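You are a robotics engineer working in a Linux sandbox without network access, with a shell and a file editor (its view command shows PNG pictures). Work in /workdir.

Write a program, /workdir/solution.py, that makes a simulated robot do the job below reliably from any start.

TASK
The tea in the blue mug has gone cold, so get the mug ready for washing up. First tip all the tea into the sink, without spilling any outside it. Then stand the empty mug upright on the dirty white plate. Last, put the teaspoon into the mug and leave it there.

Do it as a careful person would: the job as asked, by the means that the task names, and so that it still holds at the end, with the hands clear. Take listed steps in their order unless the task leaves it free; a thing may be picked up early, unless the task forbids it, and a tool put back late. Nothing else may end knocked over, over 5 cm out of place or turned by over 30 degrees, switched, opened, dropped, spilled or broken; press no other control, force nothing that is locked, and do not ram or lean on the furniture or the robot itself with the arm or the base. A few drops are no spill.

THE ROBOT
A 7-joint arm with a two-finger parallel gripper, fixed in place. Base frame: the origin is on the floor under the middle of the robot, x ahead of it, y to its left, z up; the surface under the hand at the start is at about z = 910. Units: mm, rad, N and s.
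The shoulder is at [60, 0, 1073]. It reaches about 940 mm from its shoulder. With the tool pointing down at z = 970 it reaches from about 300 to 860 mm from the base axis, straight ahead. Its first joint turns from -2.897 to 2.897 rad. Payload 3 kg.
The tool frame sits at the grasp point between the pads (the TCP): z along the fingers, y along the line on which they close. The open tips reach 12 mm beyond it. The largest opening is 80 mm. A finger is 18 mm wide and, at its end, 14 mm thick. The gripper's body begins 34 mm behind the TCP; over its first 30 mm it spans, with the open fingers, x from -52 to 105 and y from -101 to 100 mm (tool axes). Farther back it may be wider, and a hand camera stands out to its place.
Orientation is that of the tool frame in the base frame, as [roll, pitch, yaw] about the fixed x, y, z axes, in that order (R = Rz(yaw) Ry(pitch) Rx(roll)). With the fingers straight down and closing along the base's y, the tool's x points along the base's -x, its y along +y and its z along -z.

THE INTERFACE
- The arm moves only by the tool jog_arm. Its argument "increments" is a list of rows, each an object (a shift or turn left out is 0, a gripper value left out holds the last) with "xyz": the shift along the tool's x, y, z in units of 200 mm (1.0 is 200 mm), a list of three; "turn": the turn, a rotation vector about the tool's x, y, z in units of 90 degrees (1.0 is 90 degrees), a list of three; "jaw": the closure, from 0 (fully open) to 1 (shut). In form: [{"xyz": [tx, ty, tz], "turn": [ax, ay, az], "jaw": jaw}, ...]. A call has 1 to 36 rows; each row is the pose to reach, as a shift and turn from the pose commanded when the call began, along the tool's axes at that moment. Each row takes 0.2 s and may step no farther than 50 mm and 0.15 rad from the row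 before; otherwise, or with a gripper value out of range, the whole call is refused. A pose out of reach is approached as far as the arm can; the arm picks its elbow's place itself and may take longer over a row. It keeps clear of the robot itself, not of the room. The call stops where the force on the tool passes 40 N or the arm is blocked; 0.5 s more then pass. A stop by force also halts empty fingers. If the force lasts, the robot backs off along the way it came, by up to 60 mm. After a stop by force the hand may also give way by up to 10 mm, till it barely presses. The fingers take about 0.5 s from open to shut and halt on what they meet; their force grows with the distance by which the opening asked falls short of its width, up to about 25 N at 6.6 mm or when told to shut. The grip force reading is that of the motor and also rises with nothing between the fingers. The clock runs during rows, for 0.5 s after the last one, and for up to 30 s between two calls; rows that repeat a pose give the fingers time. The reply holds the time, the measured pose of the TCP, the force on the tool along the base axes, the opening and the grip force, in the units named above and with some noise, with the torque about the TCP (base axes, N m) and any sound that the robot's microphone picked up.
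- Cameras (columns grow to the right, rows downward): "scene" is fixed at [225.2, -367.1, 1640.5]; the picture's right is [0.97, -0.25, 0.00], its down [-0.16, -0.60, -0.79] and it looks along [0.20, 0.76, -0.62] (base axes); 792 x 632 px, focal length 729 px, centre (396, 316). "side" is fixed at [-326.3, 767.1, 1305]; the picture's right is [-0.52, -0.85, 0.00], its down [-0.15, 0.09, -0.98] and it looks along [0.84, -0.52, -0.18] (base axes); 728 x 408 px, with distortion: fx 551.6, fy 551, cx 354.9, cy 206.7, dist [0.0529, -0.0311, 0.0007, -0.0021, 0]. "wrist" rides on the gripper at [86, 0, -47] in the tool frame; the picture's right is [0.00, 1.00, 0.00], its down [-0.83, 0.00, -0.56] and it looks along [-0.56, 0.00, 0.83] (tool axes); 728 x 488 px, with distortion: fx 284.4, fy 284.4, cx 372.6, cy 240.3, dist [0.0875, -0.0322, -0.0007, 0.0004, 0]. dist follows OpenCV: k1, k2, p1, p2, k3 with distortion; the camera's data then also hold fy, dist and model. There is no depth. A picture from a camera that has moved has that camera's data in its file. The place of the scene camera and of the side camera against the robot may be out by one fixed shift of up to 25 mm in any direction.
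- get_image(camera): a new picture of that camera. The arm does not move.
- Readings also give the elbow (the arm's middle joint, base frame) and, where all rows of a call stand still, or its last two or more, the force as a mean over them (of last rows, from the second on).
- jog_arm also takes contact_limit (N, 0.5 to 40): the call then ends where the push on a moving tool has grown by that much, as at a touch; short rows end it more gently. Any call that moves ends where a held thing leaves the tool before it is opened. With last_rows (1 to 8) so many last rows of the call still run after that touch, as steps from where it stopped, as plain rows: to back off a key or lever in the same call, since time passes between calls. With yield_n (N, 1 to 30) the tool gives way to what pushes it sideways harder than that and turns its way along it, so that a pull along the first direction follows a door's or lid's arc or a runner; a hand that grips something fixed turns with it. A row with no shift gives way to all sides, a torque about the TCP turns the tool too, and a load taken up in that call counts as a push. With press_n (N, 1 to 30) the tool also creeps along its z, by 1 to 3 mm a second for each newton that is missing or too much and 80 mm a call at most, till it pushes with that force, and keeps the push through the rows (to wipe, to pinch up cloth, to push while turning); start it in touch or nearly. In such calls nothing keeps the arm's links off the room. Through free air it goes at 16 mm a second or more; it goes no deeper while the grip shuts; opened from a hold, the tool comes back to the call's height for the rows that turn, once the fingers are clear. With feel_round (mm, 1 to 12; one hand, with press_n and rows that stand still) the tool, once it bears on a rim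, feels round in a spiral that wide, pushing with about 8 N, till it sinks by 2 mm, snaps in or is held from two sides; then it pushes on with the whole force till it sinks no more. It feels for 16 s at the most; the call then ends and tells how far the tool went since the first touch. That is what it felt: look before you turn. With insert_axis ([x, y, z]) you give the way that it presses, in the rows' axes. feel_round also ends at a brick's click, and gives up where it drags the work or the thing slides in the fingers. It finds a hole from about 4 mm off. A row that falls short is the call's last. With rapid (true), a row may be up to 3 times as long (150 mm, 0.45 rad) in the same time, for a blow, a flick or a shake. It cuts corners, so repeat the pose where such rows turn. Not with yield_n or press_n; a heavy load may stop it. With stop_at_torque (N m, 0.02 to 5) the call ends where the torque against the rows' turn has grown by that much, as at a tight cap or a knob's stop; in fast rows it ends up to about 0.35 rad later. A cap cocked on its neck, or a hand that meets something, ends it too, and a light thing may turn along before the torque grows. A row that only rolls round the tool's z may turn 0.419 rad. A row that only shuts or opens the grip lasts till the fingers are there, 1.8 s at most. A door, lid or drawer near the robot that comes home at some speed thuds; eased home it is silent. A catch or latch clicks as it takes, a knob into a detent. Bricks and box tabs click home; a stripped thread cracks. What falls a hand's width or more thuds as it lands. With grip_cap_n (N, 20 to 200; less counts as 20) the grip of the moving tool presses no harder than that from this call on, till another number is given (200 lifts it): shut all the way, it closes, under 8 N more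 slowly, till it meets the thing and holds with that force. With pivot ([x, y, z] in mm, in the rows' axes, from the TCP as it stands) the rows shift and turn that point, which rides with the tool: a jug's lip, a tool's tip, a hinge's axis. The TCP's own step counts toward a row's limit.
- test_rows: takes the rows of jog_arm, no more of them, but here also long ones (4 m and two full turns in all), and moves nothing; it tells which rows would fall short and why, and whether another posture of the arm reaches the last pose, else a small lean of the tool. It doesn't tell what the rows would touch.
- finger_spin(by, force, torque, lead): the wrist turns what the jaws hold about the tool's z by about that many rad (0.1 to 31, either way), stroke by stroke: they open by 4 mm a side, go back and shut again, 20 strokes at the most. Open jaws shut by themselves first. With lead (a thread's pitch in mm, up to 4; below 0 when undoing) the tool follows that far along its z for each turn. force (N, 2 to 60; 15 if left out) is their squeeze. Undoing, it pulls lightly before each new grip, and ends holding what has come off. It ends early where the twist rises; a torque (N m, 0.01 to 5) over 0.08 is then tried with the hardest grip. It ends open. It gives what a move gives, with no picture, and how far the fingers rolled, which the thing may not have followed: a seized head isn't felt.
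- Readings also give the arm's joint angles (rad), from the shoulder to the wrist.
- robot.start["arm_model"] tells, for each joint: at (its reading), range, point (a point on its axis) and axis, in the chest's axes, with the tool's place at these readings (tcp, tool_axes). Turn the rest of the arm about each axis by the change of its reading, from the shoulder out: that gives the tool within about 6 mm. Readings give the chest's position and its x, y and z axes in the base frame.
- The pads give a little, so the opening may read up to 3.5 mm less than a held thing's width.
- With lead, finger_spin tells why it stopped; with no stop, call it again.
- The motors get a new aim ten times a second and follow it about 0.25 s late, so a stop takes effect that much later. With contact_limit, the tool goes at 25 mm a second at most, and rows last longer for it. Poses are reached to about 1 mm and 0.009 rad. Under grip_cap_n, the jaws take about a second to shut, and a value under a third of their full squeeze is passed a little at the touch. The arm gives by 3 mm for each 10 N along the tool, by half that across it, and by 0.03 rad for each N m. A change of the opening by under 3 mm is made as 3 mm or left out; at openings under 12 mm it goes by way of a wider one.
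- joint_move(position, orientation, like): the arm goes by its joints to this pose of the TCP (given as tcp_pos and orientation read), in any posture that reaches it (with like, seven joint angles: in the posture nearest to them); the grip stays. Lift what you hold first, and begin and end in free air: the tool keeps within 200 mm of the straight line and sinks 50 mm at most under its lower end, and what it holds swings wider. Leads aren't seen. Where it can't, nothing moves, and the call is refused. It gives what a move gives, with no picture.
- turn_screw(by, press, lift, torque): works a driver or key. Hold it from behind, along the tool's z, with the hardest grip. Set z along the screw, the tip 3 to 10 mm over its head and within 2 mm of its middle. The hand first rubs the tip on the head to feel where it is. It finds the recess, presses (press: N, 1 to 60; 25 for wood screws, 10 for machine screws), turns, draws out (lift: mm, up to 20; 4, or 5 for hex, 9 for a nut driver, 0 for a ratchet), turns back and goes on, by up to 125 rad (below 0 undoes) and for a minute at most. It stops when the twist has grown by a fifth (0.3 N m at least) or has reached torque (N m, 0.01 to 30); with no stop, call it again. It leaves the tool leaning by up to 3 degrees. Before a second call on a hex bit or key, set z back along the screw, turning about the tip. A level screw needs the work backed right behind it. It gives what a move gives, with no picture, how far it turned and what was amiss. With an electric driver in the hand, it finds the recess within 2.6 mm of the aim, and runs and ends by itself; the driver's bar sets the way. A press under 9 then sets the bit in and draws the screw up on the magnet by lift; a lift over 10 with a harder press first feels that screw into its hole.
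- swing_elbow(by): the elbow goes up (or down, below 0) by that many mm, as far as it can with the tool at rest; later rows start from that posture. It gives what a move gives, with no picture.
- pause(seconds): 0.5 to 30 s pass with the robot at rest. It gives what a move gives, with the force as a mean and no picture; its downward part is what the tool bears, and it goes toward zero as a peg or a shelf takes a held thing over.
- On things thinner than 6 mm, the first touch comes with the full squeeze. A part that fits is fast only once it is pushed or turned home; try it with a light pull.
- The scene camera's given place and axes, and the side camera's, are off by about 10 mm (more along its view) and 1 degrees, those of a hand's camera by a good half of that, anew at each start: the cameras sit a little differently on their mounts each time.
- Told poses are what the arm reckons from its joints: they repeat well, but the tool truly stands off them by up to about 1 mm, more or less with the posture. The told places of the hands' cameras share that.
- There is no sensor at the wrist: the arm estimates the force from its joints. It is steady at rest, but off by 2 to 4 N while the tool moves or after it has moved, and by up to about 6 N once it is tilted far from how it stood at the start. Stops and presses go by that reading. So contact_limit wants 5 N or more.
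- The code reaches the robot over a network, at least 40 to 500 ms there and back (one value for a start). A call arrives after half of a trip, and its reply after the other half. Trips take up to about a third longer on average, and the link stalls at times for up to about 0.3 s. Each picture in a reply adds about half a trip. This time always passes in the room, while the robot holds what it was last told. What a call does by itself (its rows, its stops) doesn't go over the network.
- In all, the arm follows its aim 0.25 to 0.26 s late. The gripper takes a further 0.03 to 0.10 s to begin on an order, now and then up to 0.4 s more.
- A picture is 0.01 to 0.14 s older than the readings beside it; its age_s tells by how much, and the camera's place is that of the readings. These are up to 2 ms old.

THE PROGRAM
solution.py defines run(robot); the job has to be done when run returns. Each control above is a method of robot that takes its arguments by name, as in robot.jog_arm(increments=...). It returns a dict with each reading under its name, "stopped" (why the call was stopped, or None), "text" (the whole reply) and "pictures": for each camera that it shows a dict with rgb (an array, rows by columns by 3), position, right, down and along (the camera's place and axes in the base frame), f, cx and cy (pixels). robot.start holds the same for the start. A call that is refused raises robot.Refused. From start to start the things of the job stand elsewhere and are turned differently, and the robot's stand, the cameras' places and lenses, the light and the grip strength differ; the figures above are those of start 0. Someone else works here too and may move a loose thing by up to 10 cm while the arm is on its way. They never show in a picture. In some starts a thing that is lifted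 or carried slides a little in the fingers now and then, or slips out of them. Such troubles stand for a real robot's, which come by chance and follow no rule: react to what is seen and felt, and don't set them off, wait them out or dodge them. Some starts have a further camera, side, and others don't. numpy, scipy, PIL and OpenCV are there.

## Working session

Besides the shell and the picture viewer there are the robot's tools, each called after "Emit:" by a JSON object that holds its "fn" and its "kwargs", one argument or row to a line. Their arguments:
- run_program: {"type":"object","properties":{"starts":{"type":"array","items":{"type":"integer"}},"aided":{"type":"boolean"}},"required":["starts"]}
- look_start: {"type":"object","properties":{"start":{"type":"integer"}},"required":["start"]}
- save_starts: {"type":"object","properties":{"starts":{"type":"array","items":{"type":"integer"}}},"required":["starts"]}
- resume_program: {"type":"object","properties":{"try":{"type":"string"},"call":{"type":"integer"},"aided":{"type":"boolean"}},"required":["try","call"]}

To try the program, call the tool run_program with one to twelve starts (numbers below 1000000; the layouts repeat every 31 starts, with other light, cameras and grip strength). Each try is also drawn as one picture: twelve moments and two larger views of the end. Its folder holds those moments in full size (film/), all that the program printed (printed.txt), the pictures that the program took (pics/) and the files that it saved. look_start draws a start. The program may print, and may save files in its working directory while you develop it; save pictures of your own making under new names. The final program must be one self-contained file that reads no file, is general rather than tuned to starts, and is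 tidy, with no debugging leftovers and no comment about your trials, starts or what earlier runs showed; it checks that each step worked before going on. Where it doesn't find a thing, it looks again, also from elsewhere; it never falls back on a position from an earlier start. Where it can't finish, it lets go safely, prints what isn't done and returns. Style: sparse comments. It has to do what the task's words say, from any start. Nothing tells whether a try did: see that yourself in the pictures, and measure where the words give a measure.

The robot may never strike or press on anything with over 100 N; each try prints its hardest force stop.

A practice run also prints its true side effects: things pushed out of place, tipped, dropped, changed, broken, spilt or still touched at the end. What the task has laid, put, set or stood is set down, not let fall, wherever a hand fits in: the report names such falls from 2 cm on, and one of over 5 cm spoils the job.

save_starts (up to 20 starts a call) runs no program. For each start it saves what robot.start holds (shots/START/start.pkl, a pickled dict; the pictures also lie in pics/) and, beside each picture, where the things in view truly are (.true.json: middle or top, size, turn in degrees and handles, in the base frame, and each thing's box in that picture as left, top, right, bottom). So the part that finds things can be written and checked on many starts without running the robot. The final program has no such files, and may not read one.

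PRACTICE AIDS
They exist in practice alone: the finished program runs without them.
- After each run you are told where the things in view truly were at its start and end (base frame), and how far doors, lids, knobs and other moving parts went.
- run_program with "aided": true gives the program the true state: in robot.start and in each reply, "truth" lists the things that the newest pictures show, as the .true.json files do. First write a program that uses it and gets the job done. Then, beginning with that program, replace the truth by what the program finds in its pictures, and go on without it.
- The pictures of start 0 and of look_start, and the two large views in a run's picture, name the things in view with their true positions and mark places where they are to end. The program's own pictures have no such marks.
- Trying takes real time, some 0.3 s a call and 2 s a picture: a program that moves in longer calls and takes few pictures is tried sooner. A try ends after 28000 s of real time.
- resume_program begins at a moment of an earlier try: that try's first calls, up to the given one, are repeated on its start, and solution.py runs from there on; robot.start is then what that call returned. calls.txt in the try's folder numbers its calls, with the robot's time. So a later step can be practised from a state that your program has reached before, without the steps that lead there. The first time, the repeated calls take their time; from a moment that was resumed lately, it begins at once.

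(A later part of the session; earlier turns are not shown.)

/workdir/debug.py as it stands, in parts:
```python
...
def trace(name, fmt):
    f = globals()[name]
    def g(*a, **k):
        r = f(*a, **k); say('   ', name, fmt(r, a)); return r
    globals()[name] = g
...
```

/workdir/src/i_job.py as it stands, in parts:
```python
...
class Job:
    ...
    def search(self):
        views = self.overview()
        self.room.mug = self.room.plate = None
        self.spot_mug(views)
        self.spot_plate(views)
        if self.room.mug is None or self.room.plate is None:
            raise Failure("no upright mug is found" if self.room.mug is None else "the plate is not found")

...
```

```bash
cd /workdir && sed -n 331,745p src/i_job.py
```

```text
                if room.mug is None:
                    raise Failure("the mug is not where it was")
                if plan and not stayed:
                    break
            if stayed:
                break
        else:
            raise Failure("the mug doesn't stay in one place")
        foot, mount, support = fit_mount(self.mug_views, room.mug.foot, [self.mount])
        if support > 0.55:
            self.mount, room.mug = mount, room.mug._replace(foot=foot)
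        grip = shifted(option.detail, room.mug.foot - planned.foot)
        self.drive([straight(arm.pose, grip)], step=8, contact_limit=8)
        self.gripped = in_tool(room.mug, arm.pose)
        seen, support = held_mug(self.look(), self.gripped)
        if support < 0.55 or np.linalg.norm(seen.foot - self.gripped.foot) > 16:
            raise Failure("the mug's wall is not between the fingers")
        arm.grip(0)
        if not 3.5 < arm.width < 8.5:
            raise Failure("the fingers didn't close on the mug's wall")
        self.gripped = self.gripped._replace(foot=self.gripped.foot * [1, 0, 1] - [0, MUG_RADIUS - MUG_WALL / 2, 0])
        self.first_seen = held_mug(self.look(), self.gripped)[0]
        self.hold(self.gripped)
        room.mug, self.mug_views = None, []
        self.drive([straight(arm.pose, shifted(arm.pose, UP * CARRY_HEIGHT))], step=10)
        self.check_mug()

    def follow_mug(self):
        """Note how the mug sits in the fingers now: the picture, and whether it has slid."""
        self.check_hold()
        view = self.look()
        seen, support = held_mug(view, self.gripped)
        slid = support > 0.5 and (seen.foot[2] - self.first_seen.foot[2] > 8 or angle_between(seen.axis, self.first_seen.axis) > 8 * DEG)
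        if slid:
            self.hold(seen)
        return view, slid

    def check_mug(self):
        view, slid = self.follow_mug()
        if slid:
            raise Slip("the mug slid in the fingers")
        return view

    def carry_mug(self, plan):
        """Go in short stretches and look at the mug after each; gives the last picture."""
        for leg in plan.legs:
            parts = 1 + int(steps_needed(leg, 120, 1.0))
            for k in range(parts):
                self.drive([lambda u: leg((k + u) / parts)], step=32 if self.emptied else 24, turn=0.1)
                view = self.check_mug()
        return view

    def tilting(self, x, y, way):
        """The tool's pose for each tilt, such that the lip stays low over one spot of the basin."""
        toward, mug = heading(self.room.yaw + way * DEG), self.held
        side = heading(235 * DEG)
        lip = mug.foot + MUG_HEIGHT * mug.axis + MUG_RADIUS * side
        upright = pointing_down(bearing(toward) + bearing(side))

        def pose(tilt):
            axes = turned(np.cross(UP, toward) * tilt) @ upright
            height = np.interp(tilt / DEG, [0, 30, 60, 80, 105], [MUG_HEIGHT + CARRY_HEIGHT, 85, 50, 55, 95])
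            return self.room.world([x, y, height]) - axes @ lip, axes

        return pose

    def pour(self):
        arm = self.arm
        for spot in POURS:
            pose = self.tilting(*spot)
            plan = arm.route(pose(0))
            whole = plan and arm.extend(plan._replace(clearance=math.inf), lambda u: pose(u * FULL_TILT))
            if whole and whole.clearance > 8:
                break
        else:
            raise NoWay("the sink")
        self.carry_mug(plan)
        try:
            self.drive([lambda u: pose(u * FULL_TILT)], step=20, turn=0.06)
            arm.wait(2)
            self.follow_mug()
            self.emptied = in_room(self.held, arm.pose).axis[2] < -0.1
            self.pours += self.emptied
        finally:
            tilt = angle_between(arm.axes[:, 2], -UP)
            arm.move([lambda u: pose((1 - u) * tilt)])
        self.check_mug()
        if not self.emptied:
            raise Failure("the mug wasn't tipped far enough")

    def standing_pose(self, foot, yaw):
        """The tool's pose in which the held mug stands upright on this spot."""
        axes = pointing_down(yaw)
        axes = turned(swing(axes @ self.held.axis, UP)) @ axes
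        return foot - axes @ self.held.foot, axes

    def plate_settings(self):
        room, options = self.room, []
        toward_spoon = unit(at_height(spoon_point(room.spoon, 40) - room.plate, 0)) if room.spoon else np.zeros(3)
        for yaw in np.arange(0, 360, 10) * DEG:
            pose = self.standing_pose(room.plate + UP * PLATE_FLOOR, yaw)
            ear = pose[1] @ self.held.ear
            room_left = self.arm.clearance([pose, shifted(pose, 40 * UP)], ("plate", "counter"), MUG_OPENING)
            if room_left > 5:
                cost = self.arm.effort(pose) + max(20 - room_left, 0) / 5
                cost += 1.5 * max(ear @ toward_spoon, 0) + 1.5 * max(-ear @ unit(at_height(room.plate, 0)), 0)
                options.append(Option(cost, [shifted(pose, 28 * UP)]))
        return options

    def spot_plate_under_mug(self, view):
        """Look for the plate past the held mug, also from higher up and further aside."""
        arm, start, views = self.arm, self.arm.pose, self.unblocked([view])
        for x, y in ((50, -70), (-60, -70), (70, 20)):
            if self.spot_plate(views):
                return True
            aside = shifted(start, start[1] @ [x, y, -25])
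            plan = self.room.on_counter(in_room(self.held, aside).foot, MUG_RADIUS) and arm.route(aside)
            if plan:
                views += self.unblocked([self.carry_mug(plan)])
        return self.spot_plate(views)

    def stand_mug(self):
        arm, room, doubted = self.arm, self.room, False
        for _ in range(5):
            plate = room.plate
            option, plan = self.choose(self.plate_settings(), "the plate")
            if not self.spot_plate_under_mug(self.carry_mug(plan)):
                self.rest_mug(max(self.free_places(MUG_RADIUS + 10, plate)[:200], key=lambda place: gap(place, plate), default=plate))
                room.plate = None
                raise Failure("the plate is not where it was")
            if gap(room.plate, plate) > 8 or gap(arm.tcp, option.poses[0][0]) > 8:
                continue
            self.drive([straight(arm.pose, shifted(option.poses[0], room.plate - plate - 10 * UP))], step=10)
            lowered = self.touch_down(28)
            if lowered and (abs(lowered - 18) < 5 or doubted):
                return self.release_mug()
            doubted = True
            self.drive([straight(arm.pose, option.poses[0])], step=10)
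            self.check_mug()
        raise Failure("the mug doesn't come to stand on the plate")

    def release_mug(self):
        mug = in_room(self.held, self.arm.pose)
        self.room.mug = Mug(mug.foot, UP, unit(at_height(mug.ear, 0)))
        self.arm.grip(MUG_OPENING)
        self.hold(None)
        self.withdraw(62 * UP)
        self.spot_mug([self.look()])
        self.room.mug = self.room.mug or mug

    def free_places(self, radius, near):
        """Bare spots of the counter, the nearest first."""
        room, places = self.room, self.counter_places(20)
        places = places[room.on_bare_counter(places, radius) & (room.distance(places + 8 * UP, ("counter",)) > radius + 8)]
        return places[np.argsort(np.linalg.norm(places - near, axis=1))]

    def rest_mug(self, near):
        """Stand the held mug on a bare spot where it can be gripped anew."""
        arm, options = self.arm, []
        self.withdraw(UP * max(COUNTER + CARRY_HEIGHT - in_room(self.held, arm.pose).foot[2], 12))
        yaw = yaw_and_lean(arm.axes)[0]
        for place, turn in itertools.product(self.free_places(MUG_RADIUS + 6, near)[:60], (0, 0.6, -0.6)):
            pose = self.standing_pose(place, yaw + turn)
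            if arm.clearance([pose, (at_height(pose[0], COUNTER + MUG_HEIGHT - GRIP_DEPTH), pose[1])], ("counter",)) > 12:
                options.append(Option(gap(place, near) / 50 + abs(turn), [shifted(pose, UP * CARRY_HEIGHT)]))
        self.drive(self.choose(options, "a bare spot")[1].legs, step=24, turn=0.1)
        if self.touch_down(CARRY_HEIGHT + 20) is None or not self.holding():
            raise Failure("the mug doesn't come to stand on the counter")
        self.release_mug()

    # ---- the spoon

    def find_spoon(self):
        """Look closely where the spoon was, then wherever an overview suggests."""
        room, best = self.room, Sighting(None, 0)

        def guesses():
            yield room.spoon
            yield from (one.spoon for one in self.sight_spoon(self.overview(), 0.18))

        for guess in filter(None, guesses()):
            middle = at_height(spoon_point(guess, 70), COUNTER)
            with contextlib.suppress(NoWay):
                seen = self.sight_spoon([self.look_down_on(middle, (240, 205, 170))], 0.28, middle)[0]
                best = max(best, seen, key=lambda one: one.score)
            if best.score > 0.38:
                break
        room.spoon = best.spoon
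        if room.spoon is None:
            raise Failure("the spoon is not found")

    def spoon_grips(self, spoon):
        """Grips on the handle, with the hand leaning back and the bowl before the camera."""
        arm, options = self.arm, []
        for grip in map(SpoonGrip._make, itertools.product((42, 34, 26, 50), (40, 50, 25, 12), (32, 22))):
            pose = spoon_pose(spoon, grip)
            room_left = arm.clearance([pose, shifted(pose, 32 * UP)], ("counter", "spoon"), grip.opening)
            if room_left > 6 and self.room.on_bare_counter(pose[0], grip.opening / 2 + 14):
                cost = abs(grip.along - 42) / 16 + abs(grip.pitch - 40) / 25 + 0.8 * (grip.opening < 30) + max(14 - room_left, 0) / 3
                options.append(Option(cost + arm.effort(pose), [shifted(pose, 32 * UP), pose], grip))
        return options

    def drags(self, spoon):
        """Shifts that bring the spoon into the open, each with its cost, the best first."""
        room, line, found = self.room, spoon_line(spoon), []
        loose = ("counter", "spoon", "plate")
        for way, length in itertools.product(np.arange(0, 360, 20) * DEG, (60, 90, 120)):
            by = length * heading(way)
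            swept = np.vstack([line + share * by for share in (0.25, 0.5, 0.75)])
            if all(room.distance(swept, ignore).min() > min(room.distance(line, ignore).min(), 12) - 2 for ignore in (loose, loose[:2])) \
                    and room.on_counter(line + by, 45).all():
                grips = [spoon_pose(Spoon(spoon.end + by, spoon.axis), SpoonGrip(42, pitch, 32)) for pitch in (40, 20)]
                free = min(max(self.arm.clearance([pose], loose[:2], 32) for pose in grips), 14,
                           room.distance(line + by, loose[:2]).min() - 15, 14 * room.on_bare_counter(grips[0][0], 36))
                found.append((length / 60 - free / 4, by))
        return sorted(found, key=lambda pair: pair[0])

    def draw_out_spoon(self):
        """Press the shut fingertips on the spoon, best in its bowl, and draw it to where it can be gripped."""
        arm, room, options = self.arm, self.room, []
        arm.grip(0)
        drags = self.drags(room.spoon)[:3]
        for along, pitch, yaw in itertools.product((114, 70), (0, 20, 35, 50), np.arange(0, 360, 20) * DEG):
            axes = pointing_down(yaw, pitch * DEG)
            pose = spoon_point(room.spoon, along) + 10 * UP - axes @ [-9 * bool(pitch), 0, 12], axes
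            room_left = arm.clearance([pose, shifted(pose, 35 * UP)], ("counter", "spoon"))
            for cost, by in drags if room_left > 0 else []:
                cost += arm.effort(pose) + max(14 - room_left, 0) / 3 + 1.5 * (along < 100) + pitch / 50
                options.append(Option(cost, [shifted(pose, 35 * UP), pose, shifted(pose, by)], by))
        option, plan = self.choose(options, "the spoon", touch=("counter", "spoon"))
        self.drive(plan.legs)
        self.missed.append(room.spoon.end)
        lowered = self.touch_down(43)
        if lowered is not None and lowered < 42:
            arm.shift(option.detail, step=6, press_n=6)
            room.spoon = room.spoon._replace(end=room.spoon.end + option.detail)

    def close_in_on_spoon(self):
        """Bring the open fingers over the spoon, looking on the way; the grip, or None if it lies elsewhere now."""
        arm, room, planned = self.arm, self.room, self.room.spoon
        arm.grip(22)
        try:
            grip = self.choose(self.spoon_grips(planned), "the spoon", touch=("counter", "spoon"))[0].detail
        except NoWay:
            return self.draw_out_spoon()
        arm.grip(grip.opening)
        for rise in (90, 32):
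            plan = arm.route(shifted(spoon_pose(room.spoon, grip), rise * UP))
            if plan:
                self.drive(plan.legs)
                seen = self.sight_spoon([self.look()], 0.26, spoon_point(planned, 70))[0].spoon
                if seen is None:
                    self.missed.append(planned.end)
                    return None
                room.spoon = seen
                if gap(seen.end, planned.end) > 14 or angle_between(seen.axis, planned.axis) > 8 * DEG:
                    return None
        return plan and grip

    def take_spoon(self):
        arm, room = self.arm, self.room
        for _ in range(4):
            self.find_spoon()
            grip = self.close_in_on_spoon()
            if grip:
                break
            self.withdraw(60 * UP)
        else:
            raise Failure("the spoon can't be gripped where it lies")
        self.drive([straight(arm.pose, shifted(spoon_pose(room.spoon, grip), 18 * UP))], step=10)
        lowered = self.touch_down(26)
        if lowered is None or lowered < 11:
            raise Failure("the fingers didn't reach the counter beside the spoon")
        arm.shift(UP)
        arm.grip(0)
        if not 0.6 < arm.width < 10:
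            self.missed.append(room.spoon.end)
            raise Failure("the fingers didn't close on the spoon's handle")
        axis = unit(at_height(arm.axes[:, 0], 0))
        level = COUNTER + np.interp(grip.along, SPOON_SHAPE[:, 0], SPOON_SHAPE[:, 2])
        self.gripped, self.along = in_tool(Spoon(at_height(arm.tcp - grip.along * axis, level), axis), arm.pose), grip.along
        self.hold(self.gripped)
        room.spoon, self.missed = None, []
        self.withdraw(40 * UP)
        self.follow_spoon(self.look())
        self.hang_spoon()

    def hanging_pose(self, tip, yaw):
        """The tool's pose in which the held spoon hangs bowl down, with its tip at this point."""
        axes = pointing_down(yaw, bearing(self.held.axis[::2]) + SPOON_LEAN - math.pi / 2)
        return tip - axes @ spoon_point(self.held, SPOON_LENGTH), axes

    def hang_spoon(self):
        """Turn the bowl down where there is room for it, before the spoon is carried anywhere."""
        arm = self.arm
        for height, turn, ahead in itertools.product((30, 75, 120), (0, 0.7, -0.7, 1.3), (35, -5)):
            yaw = yaw_and_lean(arm.axes)[0] + turn
            plan = arm.direct(arm.here(), self.hanging_pose(at_height(arm.tcp + ahead * heading(yaw), COUNTER + height), yaw))
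            if plan and plan.clearance > 10 and plan.strain < strain(arm.joints) + 0.5:
                return self.drive(plan.legs)

    def follow_spoon(self, view):
        """Note how the spoon sits in the fingers now; True if its tip is about where it was."""
        self.check_hold()
        seen, score = held_spoon(view, self.gripped, self.along)
        if score < 0.2 or np.linalg.norm(spoon_point(seen, SPOON_LENGTH) - spoon_point(self.held, SPOON_LENGTH)) < 8:
            return True
        self.hold(seen)
        return False

    def insertions(self):
        """Poses with the spoon's tip over the mug's opening and at its floor."""
        arm, mug, options = self.arm, self.room.mug, []
        for yaw in np.arange(0, 360, 15) * DEG:
            top = self.hanging_pose(mug.foot + UP * (MUG_HEIGHT + 25), yaw)
            low = self.hanging_pose(mug.foot + 12 * heading(yaw) + UP * (MUG_FLOOR + 4), yaw)
            room_left = arm.clearance([top, low], ("mug", "plate", "counter"))
            if room_left > 4:
                cost = arm.effort(top) + arm.discomfort(low) + max(14 - room_left, 0) / 5
                options.append(Option(cost + 0.4 * abs(wrap(yaw - bearing(-mug.foot))), [top, low]))
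        return options

    def put_in_spoon(self):
        arm, room, mug = self.arm, self.room, self.room.mug
        for _ in range(5):
            option, plan = self.choose(self.insertions(), "the mug's opening", touch=("mug", "plate", "counter"))
            self.drive(plan.legs, step=36)
            view = self.look()
            if self.follow_spoon(view):
                break
        else:
            raise Failure("the spoon doesn't keep still in the fingers")
        match = rim_match(view.without(spoon_hulls(in_room(self.held, arm.pose))), mug)
        if match is not None and match < 0.12 and not self.mug_doubted:
            self.mug_doubted = True
            raise Failure("the mug doesn't show where it was left")
        top, low = option.poses
        arm.move([straight(arm.pose, low)], step=8, contact_limit=7)
        self.check_hold()
        if arm.tcp[2] > low[0][2] + 30:
            self.withdraw(top[0] - arm.tcp)
            raise Failure("the spoon didn't go down into the mug")
        spoon = in_room(self.held, arm.pose)
        arm.grip(22)
        self.hold(None)
        self.withdraw(-60 * arm.axes[:, 2])
        room.spoon = Spoon(mug.foot + 55 * unit(at_height(-spoon.axis, 0)) + 135 * UP, spoon.axis)

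    def lay_spoon(self):
        """Lay the held spoon on a bare spot."""
        arm, room, options = self.arm, self.room, []
        grip = SpoonGrip(self.along, np.clip(bearing(self.held.axis[::2]) / DEG, 0, 35), 24)
        for place, yaw in itertools.product(self.free_places(15, arm.tcp)[:200:3], np.arange(0, 360, 30) * DEG):
            spoon = Spoon(place - 70 * heading(yaw), heading(yaw))
            line, pose = spoon_line(spoon), spoon_pose(spoon, grip)
            free = room.distance(line, ("counter",)).min()
            if free > 15 and room.on_counter(line, 50).all() and arm.clearance([pose], ("counter",), 24, np.empty((0, 4))) > 8:
                cost = gap(place, arm.tcp) / 100 + arm.effort(pose) + max(40 - free, 0) / 10
                options.append(Option(cost, [shifted(pose, 45 * UP)], spoon))
        option, plan = self.choose(options, "a bare spot")
        self.drive(plan.legs, step=30)
        if self.touch_down(55) is None:
            raise Failure("the spoon doesn't come to lie on the counter")
        arm.shift(UP)
        arm.grip(24)
        self.hold(None)
        room.spoon = option.detail
        self.withdraw(60 * UP)

    # ---- after a setback

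    def free_hand(self):
        """Set down what is held, or note where it fell, and lift the empty hand."""
        arm, room = self.arm, self.room
        if room is None:
            return
        if self.holding() and isinstance(self.held, Mug):
            return self.rest_mug(in_room(self.held, arm.pose).foot)
        if self.holding():
            self.ease_arm()
            return self.lay_spoon()
        lost = self.held and in_room(self.held, arm.pose)
        self.hold(None)
        if arm.width > 0.6 and arm.reply["gripper_force"] > 10:
            arm.grip(min(arm.width + 28, 80))
        self.rise_to(135)
        if isinstance(lost, Mug) and room.on_counter(lost.foot):
            room.mug = Mug(at_height(lost.foot, COUNTER), UP, unit(at_height(lost.ear, 0)))
        if isinstance(lost, Spoon):
            room.spoon = Spoon(at_height(lost.end, COUNTER), unit(at_height(lost.axis, 0)))
        self.ease_arm()

    def ease_arm(self):
        if strain(self.arm.joints) > 0.6:
            self.rise_to(260)
            self.arm.unwind()


def run(robot):
    job = Job(robot)
    for _ in range(TRIES):
        try:
            job.free_hand()
            job.work()
            return
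        except (Failure, robot.Refused) as trouble:
            print(f"Setback: {trouble}")
            job.snags += not isinstance(trouble, Slip)
    try:
        job.free_hand()
    except (Failure, robot.Refused) as trouble:
        print(f"The hand could not be freed: {trouble}")
    print("Not done: " + "; ".join(job.undone()))
```

```bash
cd /workdir && cat sp.sh tr.sh debug.py && ./sp.sh 032_132 032_126 | cut -c1-220 | head -150
```

```text
#!/bin/bash
for s in "$@"; do echo == $s; f=runs/${s/_/_start}/trace.txt; grep -n "take_spoon t" $f | head -1 | cut -d: -f1 | xargs -I{} tail -n +{} $f | grep -vE "standing_mug|find_plate| t [0-9]|FAIL in choose|view from above n|find_spoons" | sed -e 's/  */ /g; s/SpoonGrip//; s/ [0-9]*s$//; s/| joints.*//' | cut -c1-${W:-130}; done
#!/bin/bash
# short digest of a run's trace
for r in "$@"; do for d in runs/${r}*; do echo "== $d"; grep -E "FAIL|SHORT|UNWIND|choose the (spoon|mug n|plate)|touch_down|held_spoon|rim_match|leaning|draw_out|overview|rest_mug t|lay_spoon t|search t|fit_room" $d/trace.txt | grep -v "FAIL in choose" | sed -e 's/  */ /g' -e 's/SpoonGrip//; s/ [0-9]*s$//' | head -${N:-30} | cut -c1-${W:-130}; done; done


import pickle, time, sys
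np.set_printoptions(precision=1, suppress=True)
LOG = []
_look = Job.look
def look(self):
    r = self.robot.get_image(camera="wrist")
    f = sys._getframe(1); tag = f.f_code.co_name + '<' + f.f_back.f_code.co_name
    LOG.append(dict(tag=tag, cam='wrist', tool=self.arm.pose, width=self.arm.width, truth=r.get('truth'), clock=self.arm.reply['clock'],
                    mount=self.mount, held=self.held, gripped=self.gripped, along=self.along, joints=self.arm.joints,
                    room=self.room and (self.room.origin, self.room.yaw, self.room.mug and tuple(self.room.mug), self.room.plate, self.room.spoon and tuple(self.room.spoon))))
    for k in ('held', 'gripped'):
        LOG[-1][k] = LOG[-1][k] and tuple(LOG[-1][k])
    pickle.dump(LOG, open('log.pkl', 'wb'))
    if self.surveyed and not hasattr(self, 'saved'):
        self.saved = pickle.dump(self.room.clutter, open('clutter.pkl', 'wb'))
    return View(r["pictures"]["wrist"], self.arm.pose, self.arm.width).remount(self.mount)
Job.look = look
TRACE = open('trace.txt', 'w')
def say(*a): print(len(LOG), *a, file=TRACE, flush=True)
def trace(name, fmt):
    f = globals()[name]
    def g(*a, **k):
        r = f(*a, **k); say('   ', name, fmt(r, a)); return r
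    globals()[name] = g
trace('fit_room', lambda r, a: f'{r[0].origin} {r[1]:.2f}')
trace('fit_mount', lambda r, a: f'{r[0]} {r[1]} {r[2]:.2f}')
trace('standing_mug', lambda r, a: f'{r[0]} {r[1]:.2f}')
trace('find_plate', lambda r, a: f'{r[0]} {r[1]:.2f}')
trace('find_spoons', lambda r, a: ' '.join(f'{s.end + 70 * s.axis} {bearing(s.axis) / DEG:.0f} {c:.2f};' for s, c in r[:2]))
trace('held_mug', lambda r, a: f'{r[0].foot - a[1].foot} {r[0].axis[:2] / DEG} {r[1]:.2f} w{a[0].opening}')
trace('held_spoon', lambda r, a: f'{spoon_point(r[0], 140) - spoon_point(a[1], 140)} {r[1]:.2f} w{a[0].opening}')
trace('rim_match', lambda r, a: f'{r}')
trace('leaning_spoon', lambda r, a: f'{r[1]:.2f}')
def method(name, fmt=None):
    f = getattr(Job, name)
    def g(self, *a, **k):
        t = time.time()
        if not fmt: say(name, 't', self.arm.reply['clock'])
        try:
            r = f(self, *a, **k)
        except Failure as e:
            say(' FAIL in', name, e, 'tcp', self.room and self.room.local(self.arm.tcp), 'w', self.arm.width); raise
        if fmt: say('  ', name, fmt(self, r, a), '%.0fs' % (time.time() - t))
        return r
    setattr(Job, name, g)
for n in 'survey search take_mug pour stand_mug inspect take_spoon find_spoon put_in_spoon lay_spoon draw_out_spoon rest_mug free_hand overview'.split(): method(n)
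method('choose', lambda s, r, a: f'{a[1]} n={len(a[0])} cost {r[0].cost:.1f} legs {len(r[1].legs)} clear {r[1].clearance:.0f} strain {r[1].strain:.1f} ' + (str(r[0].detail) if isinstance(r[0].detail, SpoonGrip) else ''))
method('touch_down', lambda s, r, a: f'{r} z {s.arm.tcp[2]}')
_job_init = Job.__init__
def job_init(self, robot):
    if 'arm_model' in robot.start:
        pickle.dump({k: robot.start[k] for k in ('arm_model', 'chest position')}, open('model.pkl', 'wb'))
    elif 'STATE' in globals():
        pickle.dump(STATE['model'], open('model.pkl', 'wb'))
    _job_init(self, robot)
Job.__init__ = job_init
_move = Arm.move
def move(self, legs, **k):
    ok = _move(self, legs, **k)
    if not ok and ('40 N' in str(self.reply['stopped']) or not ('contact_limit' in k and self.reply['stopped'])):
        say('   SHORT', k, 'goal', legs[-1](1)[0], 'tcp', self.tcp, self.joints.round(2).tolist(), '|', ' / '.join(l for l in self.reply['text'].split('\n') if ':' not in l[:16] or 'stop' in l or 'short' in l)[:400])
    return ok
Arm.move = move
_unwind = Arm.unwind
def unwind(self):
    before = self.joints.round(2).tolist(); _unwind(self); say('   UNWIND', before, self.joints.round(2).tolist(), self.reply['stopped'], self.reply['clock'])
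Arm.unwind = unwind
== 032_132
31 choose the spoon n=3 cost 4.6 legs 1 clear 15 strain 0.0 (along=34, pitch=25, opening=22)
33 touch_down 19.100000000000023 z 924.5
34 FAIL in take_spoon the spoon left the fingers tcp [358.5 57.2 55.9] w 0.0
34 SHORT {'step': 18} goal [ 586.8 462.1 1045. ] tcp [586.7 462.1 965.6] [0.6, 0.63, 0.29, 1.46, -0.64, 1.22, -1.13] 
34 FAIL in free_hand stopped in row 1: the held thing left the tool; the commanded pose is now the measured one tcp [358.4 57.2 55
35 leaning_spoon 0.00
39 choose the spoon n=1 cost 5.1 legs 1 clear 14 strain 0.0 (along=26, pitch=12, opening=22)
41 touch_down 18.90000000000009 z 923.3
42 held_spoon [ 1.3 -10.7 58.4] 0.25 w1.4
42 choose the mug's opening n=14 cost 0.7 legs 1 clear -15 strain 0.0
42 SHORT {'step': 36} goal [ 621.9 202.9 1176.7] tcp [ 598.9 345.2 1066.9] [0.12, 0.22, 0.44, 1.87, 0.06, 0.91, -1.4] 
42 FAIL in put_in_spoon the spoon left the fingers tcp [449.6 -17.1 156.9] w 0.0
43 leaning_spoon 0.01
48 choose the spoon n=360 cost -2.2 legs 1 clear 35 strain 0.0
48 touch_down 34.89999999999998 z 932.4
49 choose the spoon n=10 cost 2.0 legs 1 clear 24 strain 0.0 (along=42, pitch=12, opening=32)
51 touch_down 18.5 z 923.5
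51 SHORT {'step': 18} goal [529. 478. 964.5] tcp [528.9 478.1 964.3] [0.48, 0.58, 0.44, 1.56, -0.44, 1.2, -0.82] 
51 FAIL in take_spoon the spoon left the fingers tcp [306.2 27.7 54.3] w 0.0
52 leaning_spoon 0.00
53 choose the spoon n=6 cost 1.4 legs 2 clear 17 strain 0.0 (along=42, pitch=12, opening=32)
55 touch_down 18.09999999999991 z 923.7
56 held_spoon [ 3.5 -1.8 2.1] 0.32 w6.7
56 choose the mug's opening n=20 cost 0.7 legs 2 clear 24 strain 0.0
57 held_spoon [ 7.4 -3.7 3.1] 0.43 w6.7
57 choose the mug's opening n=21 cost 0.5 legs 1 clear 24 strain 0.0
58 held_spoon [ 4.4 -0. 13.8] 0.42 w6.7
58 choose the mug's opening n=21 cost 0.7 legs 1 clear 23 strain 0.0
59 held_spoon [ 2.5 -0. 13.1] 0.48 w6.7
59 rim_match None
60 leaning_spoon 1.00
== 032_126
45 choose the spoon n=24 cost 0.8 legs 1 clear 28 strain 0.0 (along=42, pitch=25, opening=32)
48 choose the spoon n=10 cost 1.2 legs 1 clear 27 strain 0.0 (along=42, pitch=12, opening=32)
50 touch_down 17.600000000000023 z 923.6
51 held_spoon [ 2.3 -3.5 -1.8] 0.52 w6.2
51 choose the mug's opening n=21 cost 0.5 legs 2 clear 24 strain 0.0
52 held_spoon [ 5.2 -11.6 1.1] 0.58 w1.2
52 choose the mug's opening n=21 cost 0.4 legs 1 clear 24 strain 0.0
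52 SHORT {'step': 36} goal [ 519.8 161.3 1136.1] tcp [ 520. 161.9 1135.6] [-0.69, -0.46, 0.67, 2.45, 1.4, 1.3, -1.98] 
52 FAIL in put_in_spoon the spoon left the fingers tcp [ 569.9 -203. 225.6] w 0.0
53 leaning_spoon 1.00
```

```bash
cd /workdir && ls runs/032_start132 && cat runs/032_start132/printed.txt | cut -c1-200 && tail -n 75 runs/032_start132/calls.txt | cut -c1-220
```

```text
calls.txt
clutter.pkl
film
film.png
log.pkl
model.pkl
pics
printed.txt
solution.py
trace.txt
Setback: the spoon left the fingers
Setback: stopped in row 1: the held thing left the tool; the commanded pose is now the measured one
Setback: the spoon left the fingers
Setback: the spoon left the fingers
102 222.1 s get_image
103 225.2 s jog_arm
104 225.5 s get_image
105 228.3 s jog_arm
106 231.4 s jog_arm
107 232.4 s jog_arm
108 234.2 s jog_arm
109 235.8 s jog_arm
110 236.1 s get_image
111 239.5 s jog_arm
112 242.0 s jog_arm
113 243.6 s jog_arm
114 243.9 s get_image
115 246.4 s jog_arm
116 246.7 s get_image
117 255.1 s jog_arm
118 257.5 s jog_arm
119 257.7 s get_image
120 261.3 s jog_arm
121 261.6 s get_image
122 264.2 s jog_arm
123 264.5 s get_image
124 272.6 s jog_arm
125 275.4 s jog_arm
126 275.6 s get_image
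127 279.0 s jog_arm
128 280.8 s jog_arm
129 283.2 s jog_arm
130 287.9 s jog_arm
131 291.9 s jog_arm
132 293.8 s jog_arm
133 297.4 s jog_arm
134 297.6 s get_image
135 300.9 s jog_arm
136 302.8 s jog_arm
137 305.6 s jog_arm
138 305.8 s get_image
139 308.6 s jog_arm
140 308.9 s get_image
141 311.8 s jog_arm
142 314.7 s jog_arm
143 315.7 s jog_arm
144 317.5 s jog_arm
145 319.2 s jog_arm
146 321.7 s jog_arm
147 325.1 s jog_arm
148 325.4 s get_image
149 329.4 s jog_arm
150 329.7 s get_image
151 332.9 s jog_arm
152 334.8 s jog_arm
153 337.3 s jog_arm
154 337.6 s get_image
155 340.4 s jog_arm
156 340.6 s get_image
157 343.4 s jog_arm
158 346.4 s jog_arm
159 347.4 s jog_arm
160 349.4 s jog_arm
161 351.0 s jog_arm
162 351.3 s get_image
163 355.6 s jog_arm
164 357.6 s jog_arm
165 361.2 s jog_arm
166 361.5 s get_image
167 363.1 s jog_arm
168 363.3 s get_image
169 365.6 s jog_arm
170 365.9 s get_image
171 372.4 s jog_arm
172 374.2 s jog_arm
173 376.2 s jog_arm
174 380.9 s jog_arm
175 381.1 s get_image
176 384.4 s jog_arm
```

```bash
cd /workdir && cat pic.py && python pic.py 032_132:32,33,34,40,41,42,50,51,55
```

```text
from dev import *
ims=[];lab=[]
for a in sys.argv[1:]:
    run,i=a.split(':'); run=glob.glob(f'runs/{run.split("_")[0]}_start{run.split("_")[1]}')[0][5:]
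    L=load_run(run)
    for k in i.split(','):
        e=L[int(k)-1]; im=cv2.imread(e['file']); im=(255*(im/255)**0.75).astype(np.uint8); ims.append(im); lab.append(f'{run}:{k} {e["tag"]}')
mont(ims,'v/pic.png',3 if len(ims)>4 else 2,640 if len(ims)>4 else 728,lab)
```

View /workdir/v/pic.png

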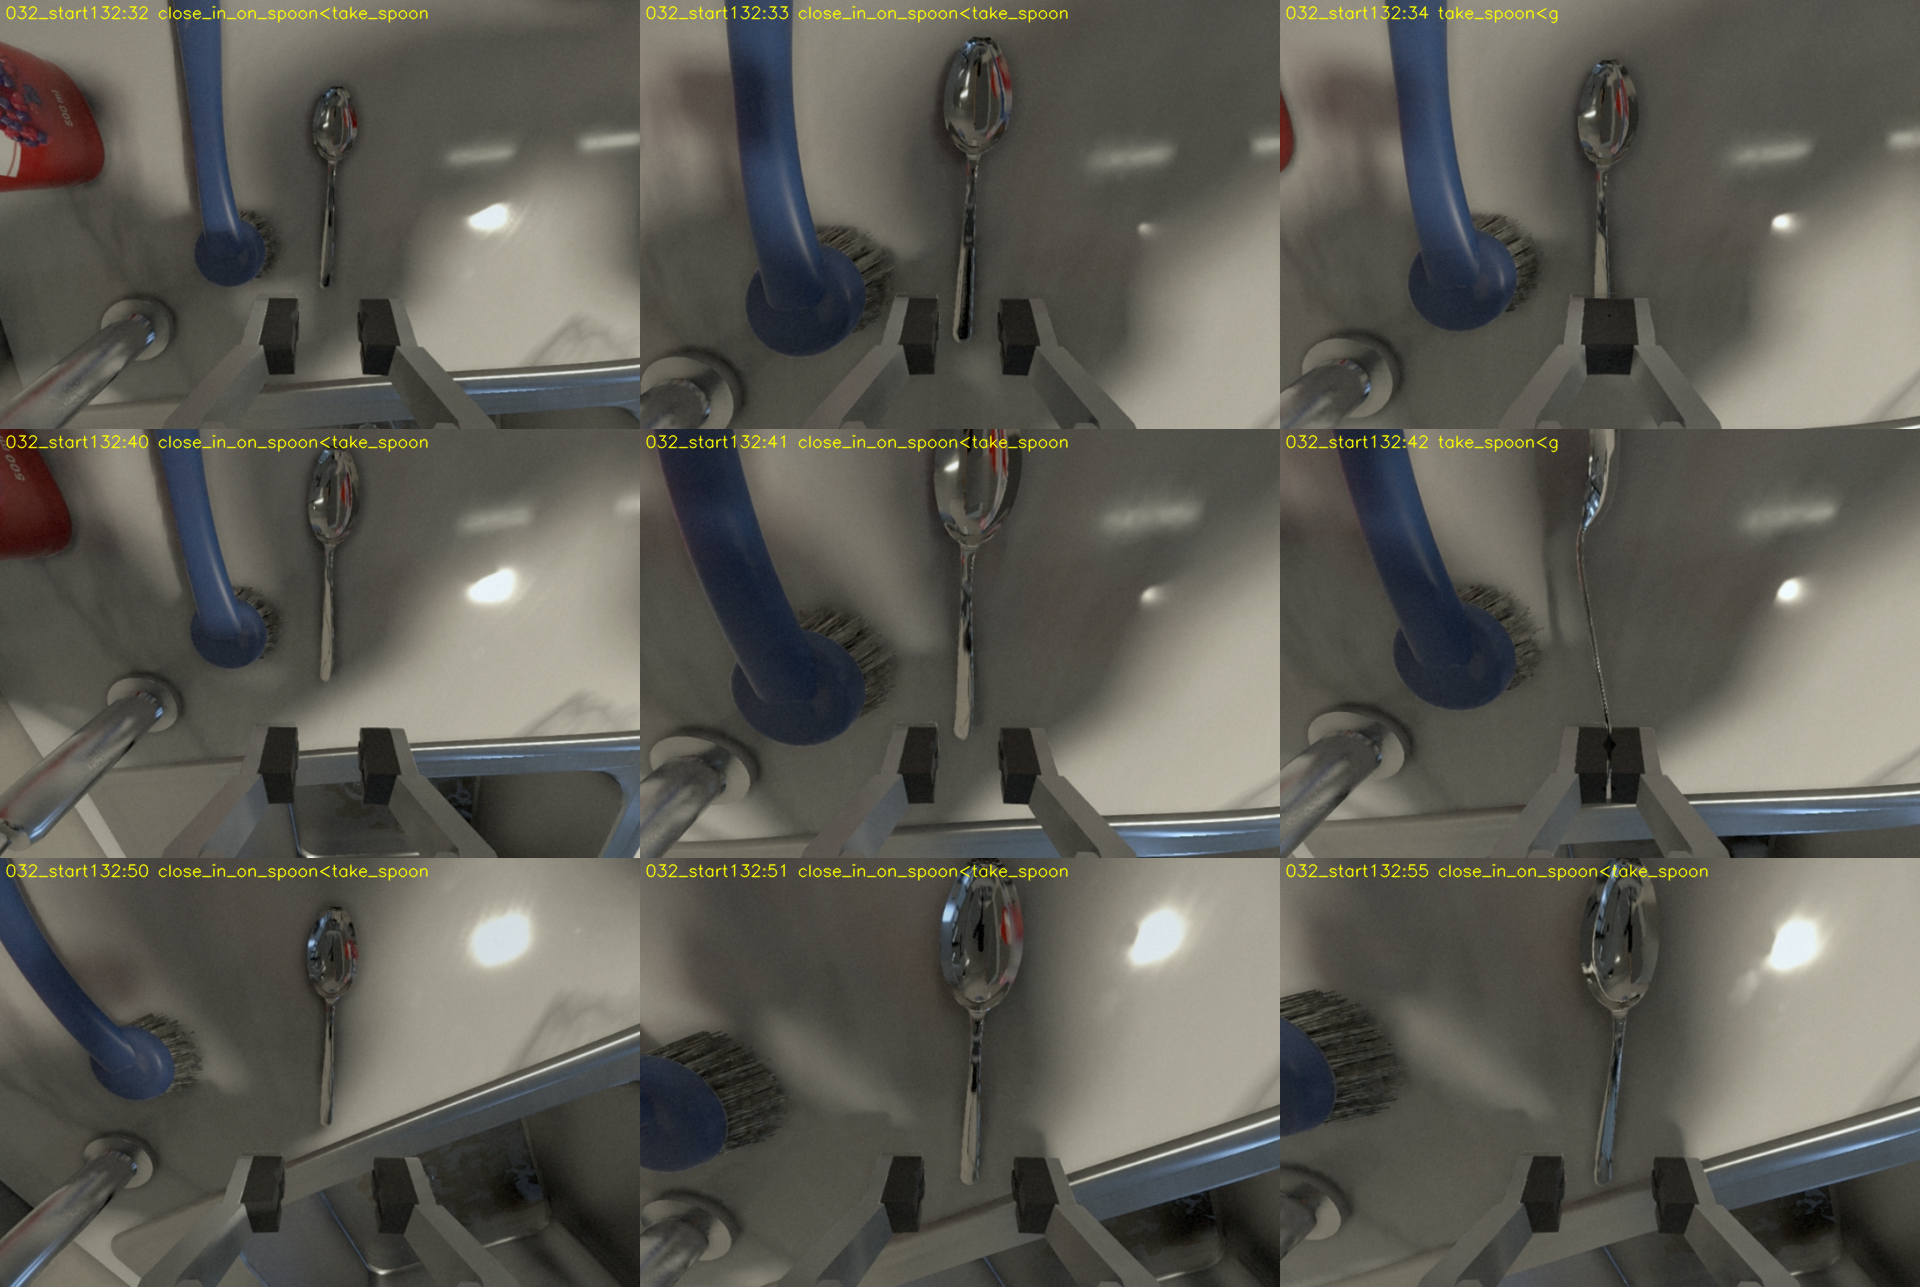

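```bash
cd /workdir && cat > t_stats.py <<'E'
import glob,re,collections
rows=[]
for f in sorted(glob.glob('runs/*/trace.txt')):
    g=None;cur=None
    for l in open(f):
        m=re.search(r'along=(\d+), pitch=(\d+), opening=(\d+)',l)
        if m: g=tuple(map(int,m.groups()))
        if 'draw_out_spoon t' in l or 'lay_spoon t' in l: g=None
        m=re.search(r'touch_down (\S+) z (\S+)',l)
        if m and g:
            cur=[f.split('/')[1],g,float(m[2]),[]];rows.append(cur);g=None
        if cur:
            m=re.search(r'held_spoon .* w(\S+)',l)
            if m: cur[3].append(float(m[1]))
            if 'FAIL in take_spoon' in l or 'FAIL in put_in_spoon' in l: cur[3].append(re.sub(r' tcp.*','',l.split('FAIL in ')[1]).strip()[:44]); cur=None
for r in sorted(rows,key=lambda r:r[1]): print(*r)
E
python t_stats.py
```

```text
032_start132 (26, 12, 22) 923.3 [1.4, 'put_in_spoon the spoon left the fingers']
031_start116 (26, 12, 32) 924.3 [7.8, 7.8]
031_start120 (26, 12, 32) 923.7 [8.2, 8.2, 8.2, 8.2, 8.2, 8.2, "put_in_spoon the spoon doesn't keep still in"]
032_start131 (26, 12, 32) 924.3 [8.2, 8.2, 8.2, 8.2, 8.2, 8.2, "put_in_spoon the spoon doesn't keep still in"]
021_start18 (26, 25, 32) 925.0 [7.6, 7.6, 7.6, 7.6]
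021_start18 (34, 12, 32) 924.1 ['take_spoon stopped in row 4: the held thing ']
032_start132 (34, 25, 22) 924.5 ['take_spoon the spoon left the fingers']
032_start128 (42, 12, 22) 923.8 [6.4, 6.1]
020_start12 (42, 12, 32) 924.1 [6.6, 6.6]
020_start8 (42, 12, 32) 924.8 [6.8, 6.5]
021_start18 (42, 12, 32) 924.0 ['take_spoon stopped in row 4: the held thing ']
021_start18 (42, 12, 32) 924.1 ['take_spoon stopped in row 4: the held thing ']
023_start22 (42, 12, 32) 923.8 [6.6, 6.6]
023_start25 (42, 12, 32) 924.1 [6.4, 6.4]
023_start27 (42, 12, 32) 923.8 [6.4, 6.4]
023_start28 (42, 12, 32) 925.1 ['take_spoon the spoon left the fingers']
024_start100 (42, 12, 32) 924.0 [7.0, 7.6, "put_in_spoon no clear way to the mug's openi"]
024_start101 (42, 12, 32) 923.5 [6.8, 6.8]
031_start112 (42, 12, 32) 924.2 [6.4, 5.9, 5.9]
031_start115 (42, 12, 32) 924.4 [6.4, 6.4]
031_start117 (42, 12, 32) 923.9 ['take_spoon the spoon left the fingers']
031_start117 (42, 12, 32) 923.9 [6.6, 6.4]
032_start122 (42, 12, 32) 924.5 [6.6, 6.6]
032_start126 (42, 12, 32) 923.6 [6.2, 1.2, 'put_in_spoon the spoon left the fingers']
032_start130 (42, 12, 32) 924.1 [7.2, 7.2, 7.2]
032_start132 (42, 12, 32) 923.5 ['take_spoon the spoon left the fingers']
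032_start132 (42, 12, 32) 923.7 [6.7, 6.7, 6.7, 6.7]
020_start4 (42, 25, 32) 924.5 [6.5, 6.5]
020_start6 (42, 25, 32) 924.8 [6.5, 6.5]
020_start9 (42, 25, 32) 925.2 [6.3, 6.3]
021_start0 (42, 25, 32) 925.0 [6.8, 6.8]
021_start1 (42, 25, 32) 925.0 [6.6, 6.6]
021_start10 (42, 25, 32) 925.5 [6.2, 6.2]
021_start11 (42, 25, 32) 925.4 [6.2, 6.2]
021_start13 (42, 25, 32) 924.7 ['take_spoon stopped in row 4: the held thing ']
021_start13 (42, 25, 32) 924.6 [6.5, 'put_in_spoon stopped in row 4: the held thin']
021_start13 (42, 25, 32) 925.0 [6.2, 5.9]
021_start14 (42, 25, 32) 925.1 [6.3, 6.3]
021_start15 (42, 25, 32) 925.0 [6.4, 6.4]
021_start17 (42, 25, 32) 924.8 [6.5, 6.5]
021_start2 (42, 25, 32) 925.2 [6.5, 6.5]
021_start3 (42, 25, 32) 925.0 [6.6, 6.6]
023_start20 (42, 25, 32) 925.2 [6.6, 'take_spoon the spoon left the fingers']
023_start20 (42, 25, 32) 925.1 [6.4, 6.4]
023_start21 (42, 25, 32) 925.1 [6.6, 6.2]
023_start23 (42, 25, 32) 924.5 [6.7, 6.7]
023_start24 (42, 25, 32) 925.2 [6.5, 1.2, 'put_in_spoon the spoon left the fingers']
023_start26 (42, 25, 32) 925.1 [6.7, 6.7]
023_start28 (42, 25, 32) 926.0 [6.0, 1.2, 1.2, 'put_in_spoon the spoon left the fingers']
023_start29 (42, 25, 32) 925.4 [6.3, 6.3]
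023_start30 (42, 25, 32) 924.8 [6.6, 6.6]
024_start102 (42, 25, 32) 925.3 [6.6, 6.6]
024_start103 (42, 25, 32) 925.6 [6.2, 6.2]
024_start104 (42, 25, 32) 924.9 [6.4, 6.4]
024_start105 (42, 25, 32) 925.6 [6.0, 6.0]
024_start106 (42, 25, 32) 924.9 [6.8, 6.8]
024_start108 (42, 25, 32) 924.8 [6.6, 6.6]
024_start110 (42, 25, 32) 924.9 [6.7, 6.7]
024_start111 (42, 25, 32) 924.8 [6.6, 6.6]
030_start100 (42, 25, 32) 924.7 ['take_spoon the spoon left the fingers']
030_start100 (42, 25, 32) 924.7 [6.7, 6.7, 6.7]
031_start102 (42, 25, 32) 924.8 [6.6, 6.6]
031_start109 (42, 25, 32) 924.9 [6.1, 6.1]
031_start113 (42, 25, 32) 925.1 [6.5, 'take_spoon the spoon left the fingers']
031_start113 (42, 25, 32) 924.8 [5.7, 5.7]
031_start114 (42, 25, 32) 924.5 [6.5, 6.5]
031_start118 (42, 25, 32) 925.0 [6.8, 6.8]
031_start119 (42, 25, 32) 925.2 [6.7, 6.7]
031_start120 (42, 25, 32) 924.9 [6.8, 6.8]
032_start123 (42, 25, 32) 924.6 [6.1, 6.1]
032_start124 (42, 25, 32) 924.4 [6.2, 6.2]
032_start125 (42, 25, 32) 924.6 [6.8, 6.8]
032_start129 (42, 25, 32) 925.1 [6.9, 6.9]
032_start133 (42, 25, 32) 924.8 [6.4, 6.4]
032_start127 (42, 40, 32) 925.5 [6.8, 6.8]
032_start131 (42, 40, 32) 924.3 [6.2, 6.2]
023_start28 (50, 12, 22) 925.0 ['take_spoon the spoon left the fingers']
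031_start121 (50, 12, 22) 924.1 [6.2, 6.2]
021_start7 (50, 12, 32) 924.0 [6.2, 6.2]
024_start107 (50, 25, 22) 928.0 [6.2, 6.2]
020_start5 (50, 25, 32) 924.8 [6.0, 6.0]
023_start19 (50, 25, 32) 924.8 [5.6, 5.6]
```

```bash
cd /workdir && cat resume.py && cat ex_drag.py | head -40 && cat dev.py | head -80 && ./sp.sh 032_123 032_125 032_129 032_133 032_124
```

```text
"""resume.py RUN PICTURE_NO [extra.py]: builds a solution.py that restores the Job's state at that picture."""
import sys,pickle,base64,glob,re,os
run=glob.glob(f'runs/{sys.argv[1].split("_")[0]}_start{sys.argv[1].split("_")[1]}')[0]; k=int(sys.argv[2])
log=pickle.load(open(run+'/log.pkl','rb')); e=log[k-1]
start=int(run.split('start')[1])
if os.path.exists(run+'/model.pkl'): model=pickle.load(open(run+'/model.pkl','rb'))
else:
    d=pickle.load(open(f'shots/{start}/start.pkl','rb')); model={'arm_model':d['arm_model'],'chest position':d['chest position']}
state=dict(model=model,e={a:b for a,b in e.items() if a!='truth'},clutter=pickle.load(open(run+'/clutter.pkl','rb')))
calls=[l.split() for l in open(run+'/calls.txt') if 'get_image' in l]
print('resume call',calls[-len(log):][k-1], e['tag'])
src=''.join(open(f).read() for f in sorted(glob.glob('src/*.py')))+open('debug.py').read()
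src+=f'''
import base64
STATE=pickle.loads(base64.b64decode({base64.b64encode(pickle.dumps(state))!r}))
_Chain=Chain
def Chain(start): return _Chain(STATE['model'])
_init=Job.__init__
def init(self,robot):
    _init(self,robot); e=STATE['e']; o,yaw,mug,plate,spoon=e['room']
    room=self.arm.room=Room(o[0],o[1],yaw); room.mug=mug and Mug(*mug); room.plate=plate; room.spoon=spoon and Spoon(*spoon); room.set_clutter(STATE['clutter'])
    self.mount=e['mount']; self.along=e['along']; self.surveyed=True
    kind=lambda t: t and (Mug if len(t)==3 else Spoon)(*t)
    self.gripped=kind(e['gripped']); self.hold(kind(e['held'])); self.first_seen=self.gripped
    self.emptied=self.on_plate=bool(room.mug) and gap(room.mug.foot,plate)<30
    globals().get('prepare',lambda j:0)(self)
Job.__init__=init
'''
if len(sys.argv)>3: src+=open(sys.argv[3]).read()
open('solution.py','w').write(src)
def run(robot):
    job=Job(robot); arm=job.arm
    job.find_spoon(); print(job.room.spoon)
    _m=Arm.move
    def mv(self,legs,**k):
        r=_m(self,legs,**k); print(k,self.tcp,self.reply["force"],self.reply["stopped"]); return r
    Arm.move=mv
    job.draw_out_spoon(); job.look(); print(job.room.spoon)
    job.find_spoon(); print(job.room.spoon)
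    print(min(job.spoon_grips(job.room.spoon),key=lambda o:o.cost,default=None))
import glob,pickle,json,os,time,sys
exec(''.join(open(f).read() for f in sorted(glob.glob('/workdir/src/[a-h]_*.py'))))
from tab import truth
from mont import mont
np.set_printoptions(precision=1,suppress=True,linewidth=170)
def start_views(s):
    d=pickle.load(open(f'/workdir/shots/{s}/start.pkl','rb'))
    tool=(np.array(d['tcp_pos']),Rotation.from_euler('xyz',d['orientation']).as_matrix())
    return {k:View(p,tool if k=='wrist' else None,d['width']) for k,p in d['pictures'].items()}
def true_room(s):
    t=truth(s)['sink bowl']; return Room(t['centre'][0],t['centre'][1],t['yaw']*DEG)
def load_run(run):
    """list of dict(tag,view,truth,...)"""
    log=pickle.load(open(f'/workdir/runs/{run}/log.pkl','rb'))
    files=sorted(f for f in glob.glob(f'/workdir/runs/{run}/pics/*.png') if not os.path.basename(f).startswith('000'))
    assert len(files)==len(log),(run,len(files),len(log))
    for e,f in zip(log,files):
        e['file']=f; e['run']=run
    return log
def view_of(e):
    p=json.load(open(e['file'][:-4]+'.json')); p['rgb']=cv2.imread(e['file'])[:,:,::-1]
    return View(p,e['tool'] if e['cam']=='wrist' else None,e['width'])
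def room_of(run): return true_room(int(run.split('start')[1])%31)
def thing(e,name):
    room=room_of(e['run'])
    for t in e['truth'] or []:
        if t['name']==name and (name!='mug' or room.local(t['centre'])[0]>-260): return t
def runs(*prefixes): return [os.path.basename(r) for p in prefixes for r in sorted(glob.glob(f'/workdir/runs/{p}_start*')) if os.path.exists(r+'/log.pkl')]
def true_mug(e):
    m=thing(e,'mug')
    if not m: return None
    u=heading(m['yaw']*DEG); return Mug(np.array(m['centre'])-19*u-UP*47.4,UP,u)
== 032_123
27 choose the spoon n=357 cost -2.5 legs 1 clear 32 strain 0.0
27 touch_down 35.0 z 932.5
28 choose the spoon n=24 cost 1.2 legs 1 clear 25 strain 0.0 (along=42, pitch=25, opening=32)
30 touch_down 17.799999999999955 z 924.6
31 held_spoon [-1. -0. -2.9] 0.39 w6.1
31 choose the mug's opening n=21 cost 0.6 legs 2 clear 19 strain 0.0
32 held_spoon [-0.6 -1.7 1. ] 0.42 w6.1
32 rim_match 0.8515929442880582
33 leaning_spoon 0.98
== 032_125
28 choose the spoon n=24 cost 0.7 legs 1 clear 28 strain 0.0 (along=42, pitch=25, opening=32)
30 touch_down 18.299999999999955 z 924.6
31 held_spoon [ 4. 1.7 -4.5] 0.48 w6.8
31 choose the mug's opening n=22 cost 0.5 legs 2 clear 24 strain 0.0
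32 held_spoon [ 2.7 1.7 -1.2] 0.38 w6.8
32 rim_match None
33 leaning_spoon 1.00
== 032_129
27 choose the spoon n=16 cost 1.2 legs 1 clear 28 strain 0.0 (along=42, pitch=25, opening=32)
30 choose the spoon n=159 cost -2.3 legs 2 clear 20 strain 0.0
30 touch_down 33.09999999999991 z 933.2
31 choose the spoon n=18 cost 0.7 legs 1 clear 28 strain 0.0 (along=42, pitch=25, opening=32)
33 touch_down 18.0 z 925.1
34 held_spoon [-0.6 3.4 1. ] 0.31 w6.9
34 choose the mug's opening n=22 cost 0.6 legs 2 clear 24 strain 0.0
35 held_spoon [ 4. 1.7 -4.4] 0.45 w6.9
35 rim_match 0.8225312923407657
36 leaning_spoon 1.00
== 032_133
28 choose the spoon n=24 cost 0.7 legs 1 clear 28 strain 0.5 (along=42, pitch=25, opening=32)
30 touch_down 18.100000000000023 z 924.8
31 held_spoon [ 2.2 1.7 -5.2] 0.40 w6.4
31 choose the mug's opening n=22 cost 0.8 legs 2 clear 24 strain 0.0
32 held_spoon [ 2.7 1.7 -1.2] 0.49 w6.4
32 rim_match None
33 leaning_spoon 1.00
== 032_124
34 choose the spoon n=16 cost 0.8 legs 1 clear 28 strain 0.0 (along=42, pitch=25, opening=32)
37 choose the spoon n=24 cost 0.6 legs 1 clear 24 strain 0.0 (along=42, pitch=25, opening=32)
39 touch_down 17.600000000000023 z 924.4
40 held_spoon [3. 1.8 2.8] 0.40 w6.2
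40 choose the mug's opening n=21 cost 0.5 legs 2 clear 22 strain 0.1
41 held_spoon [ 0.8 -0. -2.1] 0.43 w6.2
41 rim_match None
42 leaning_spoon 1.00
```

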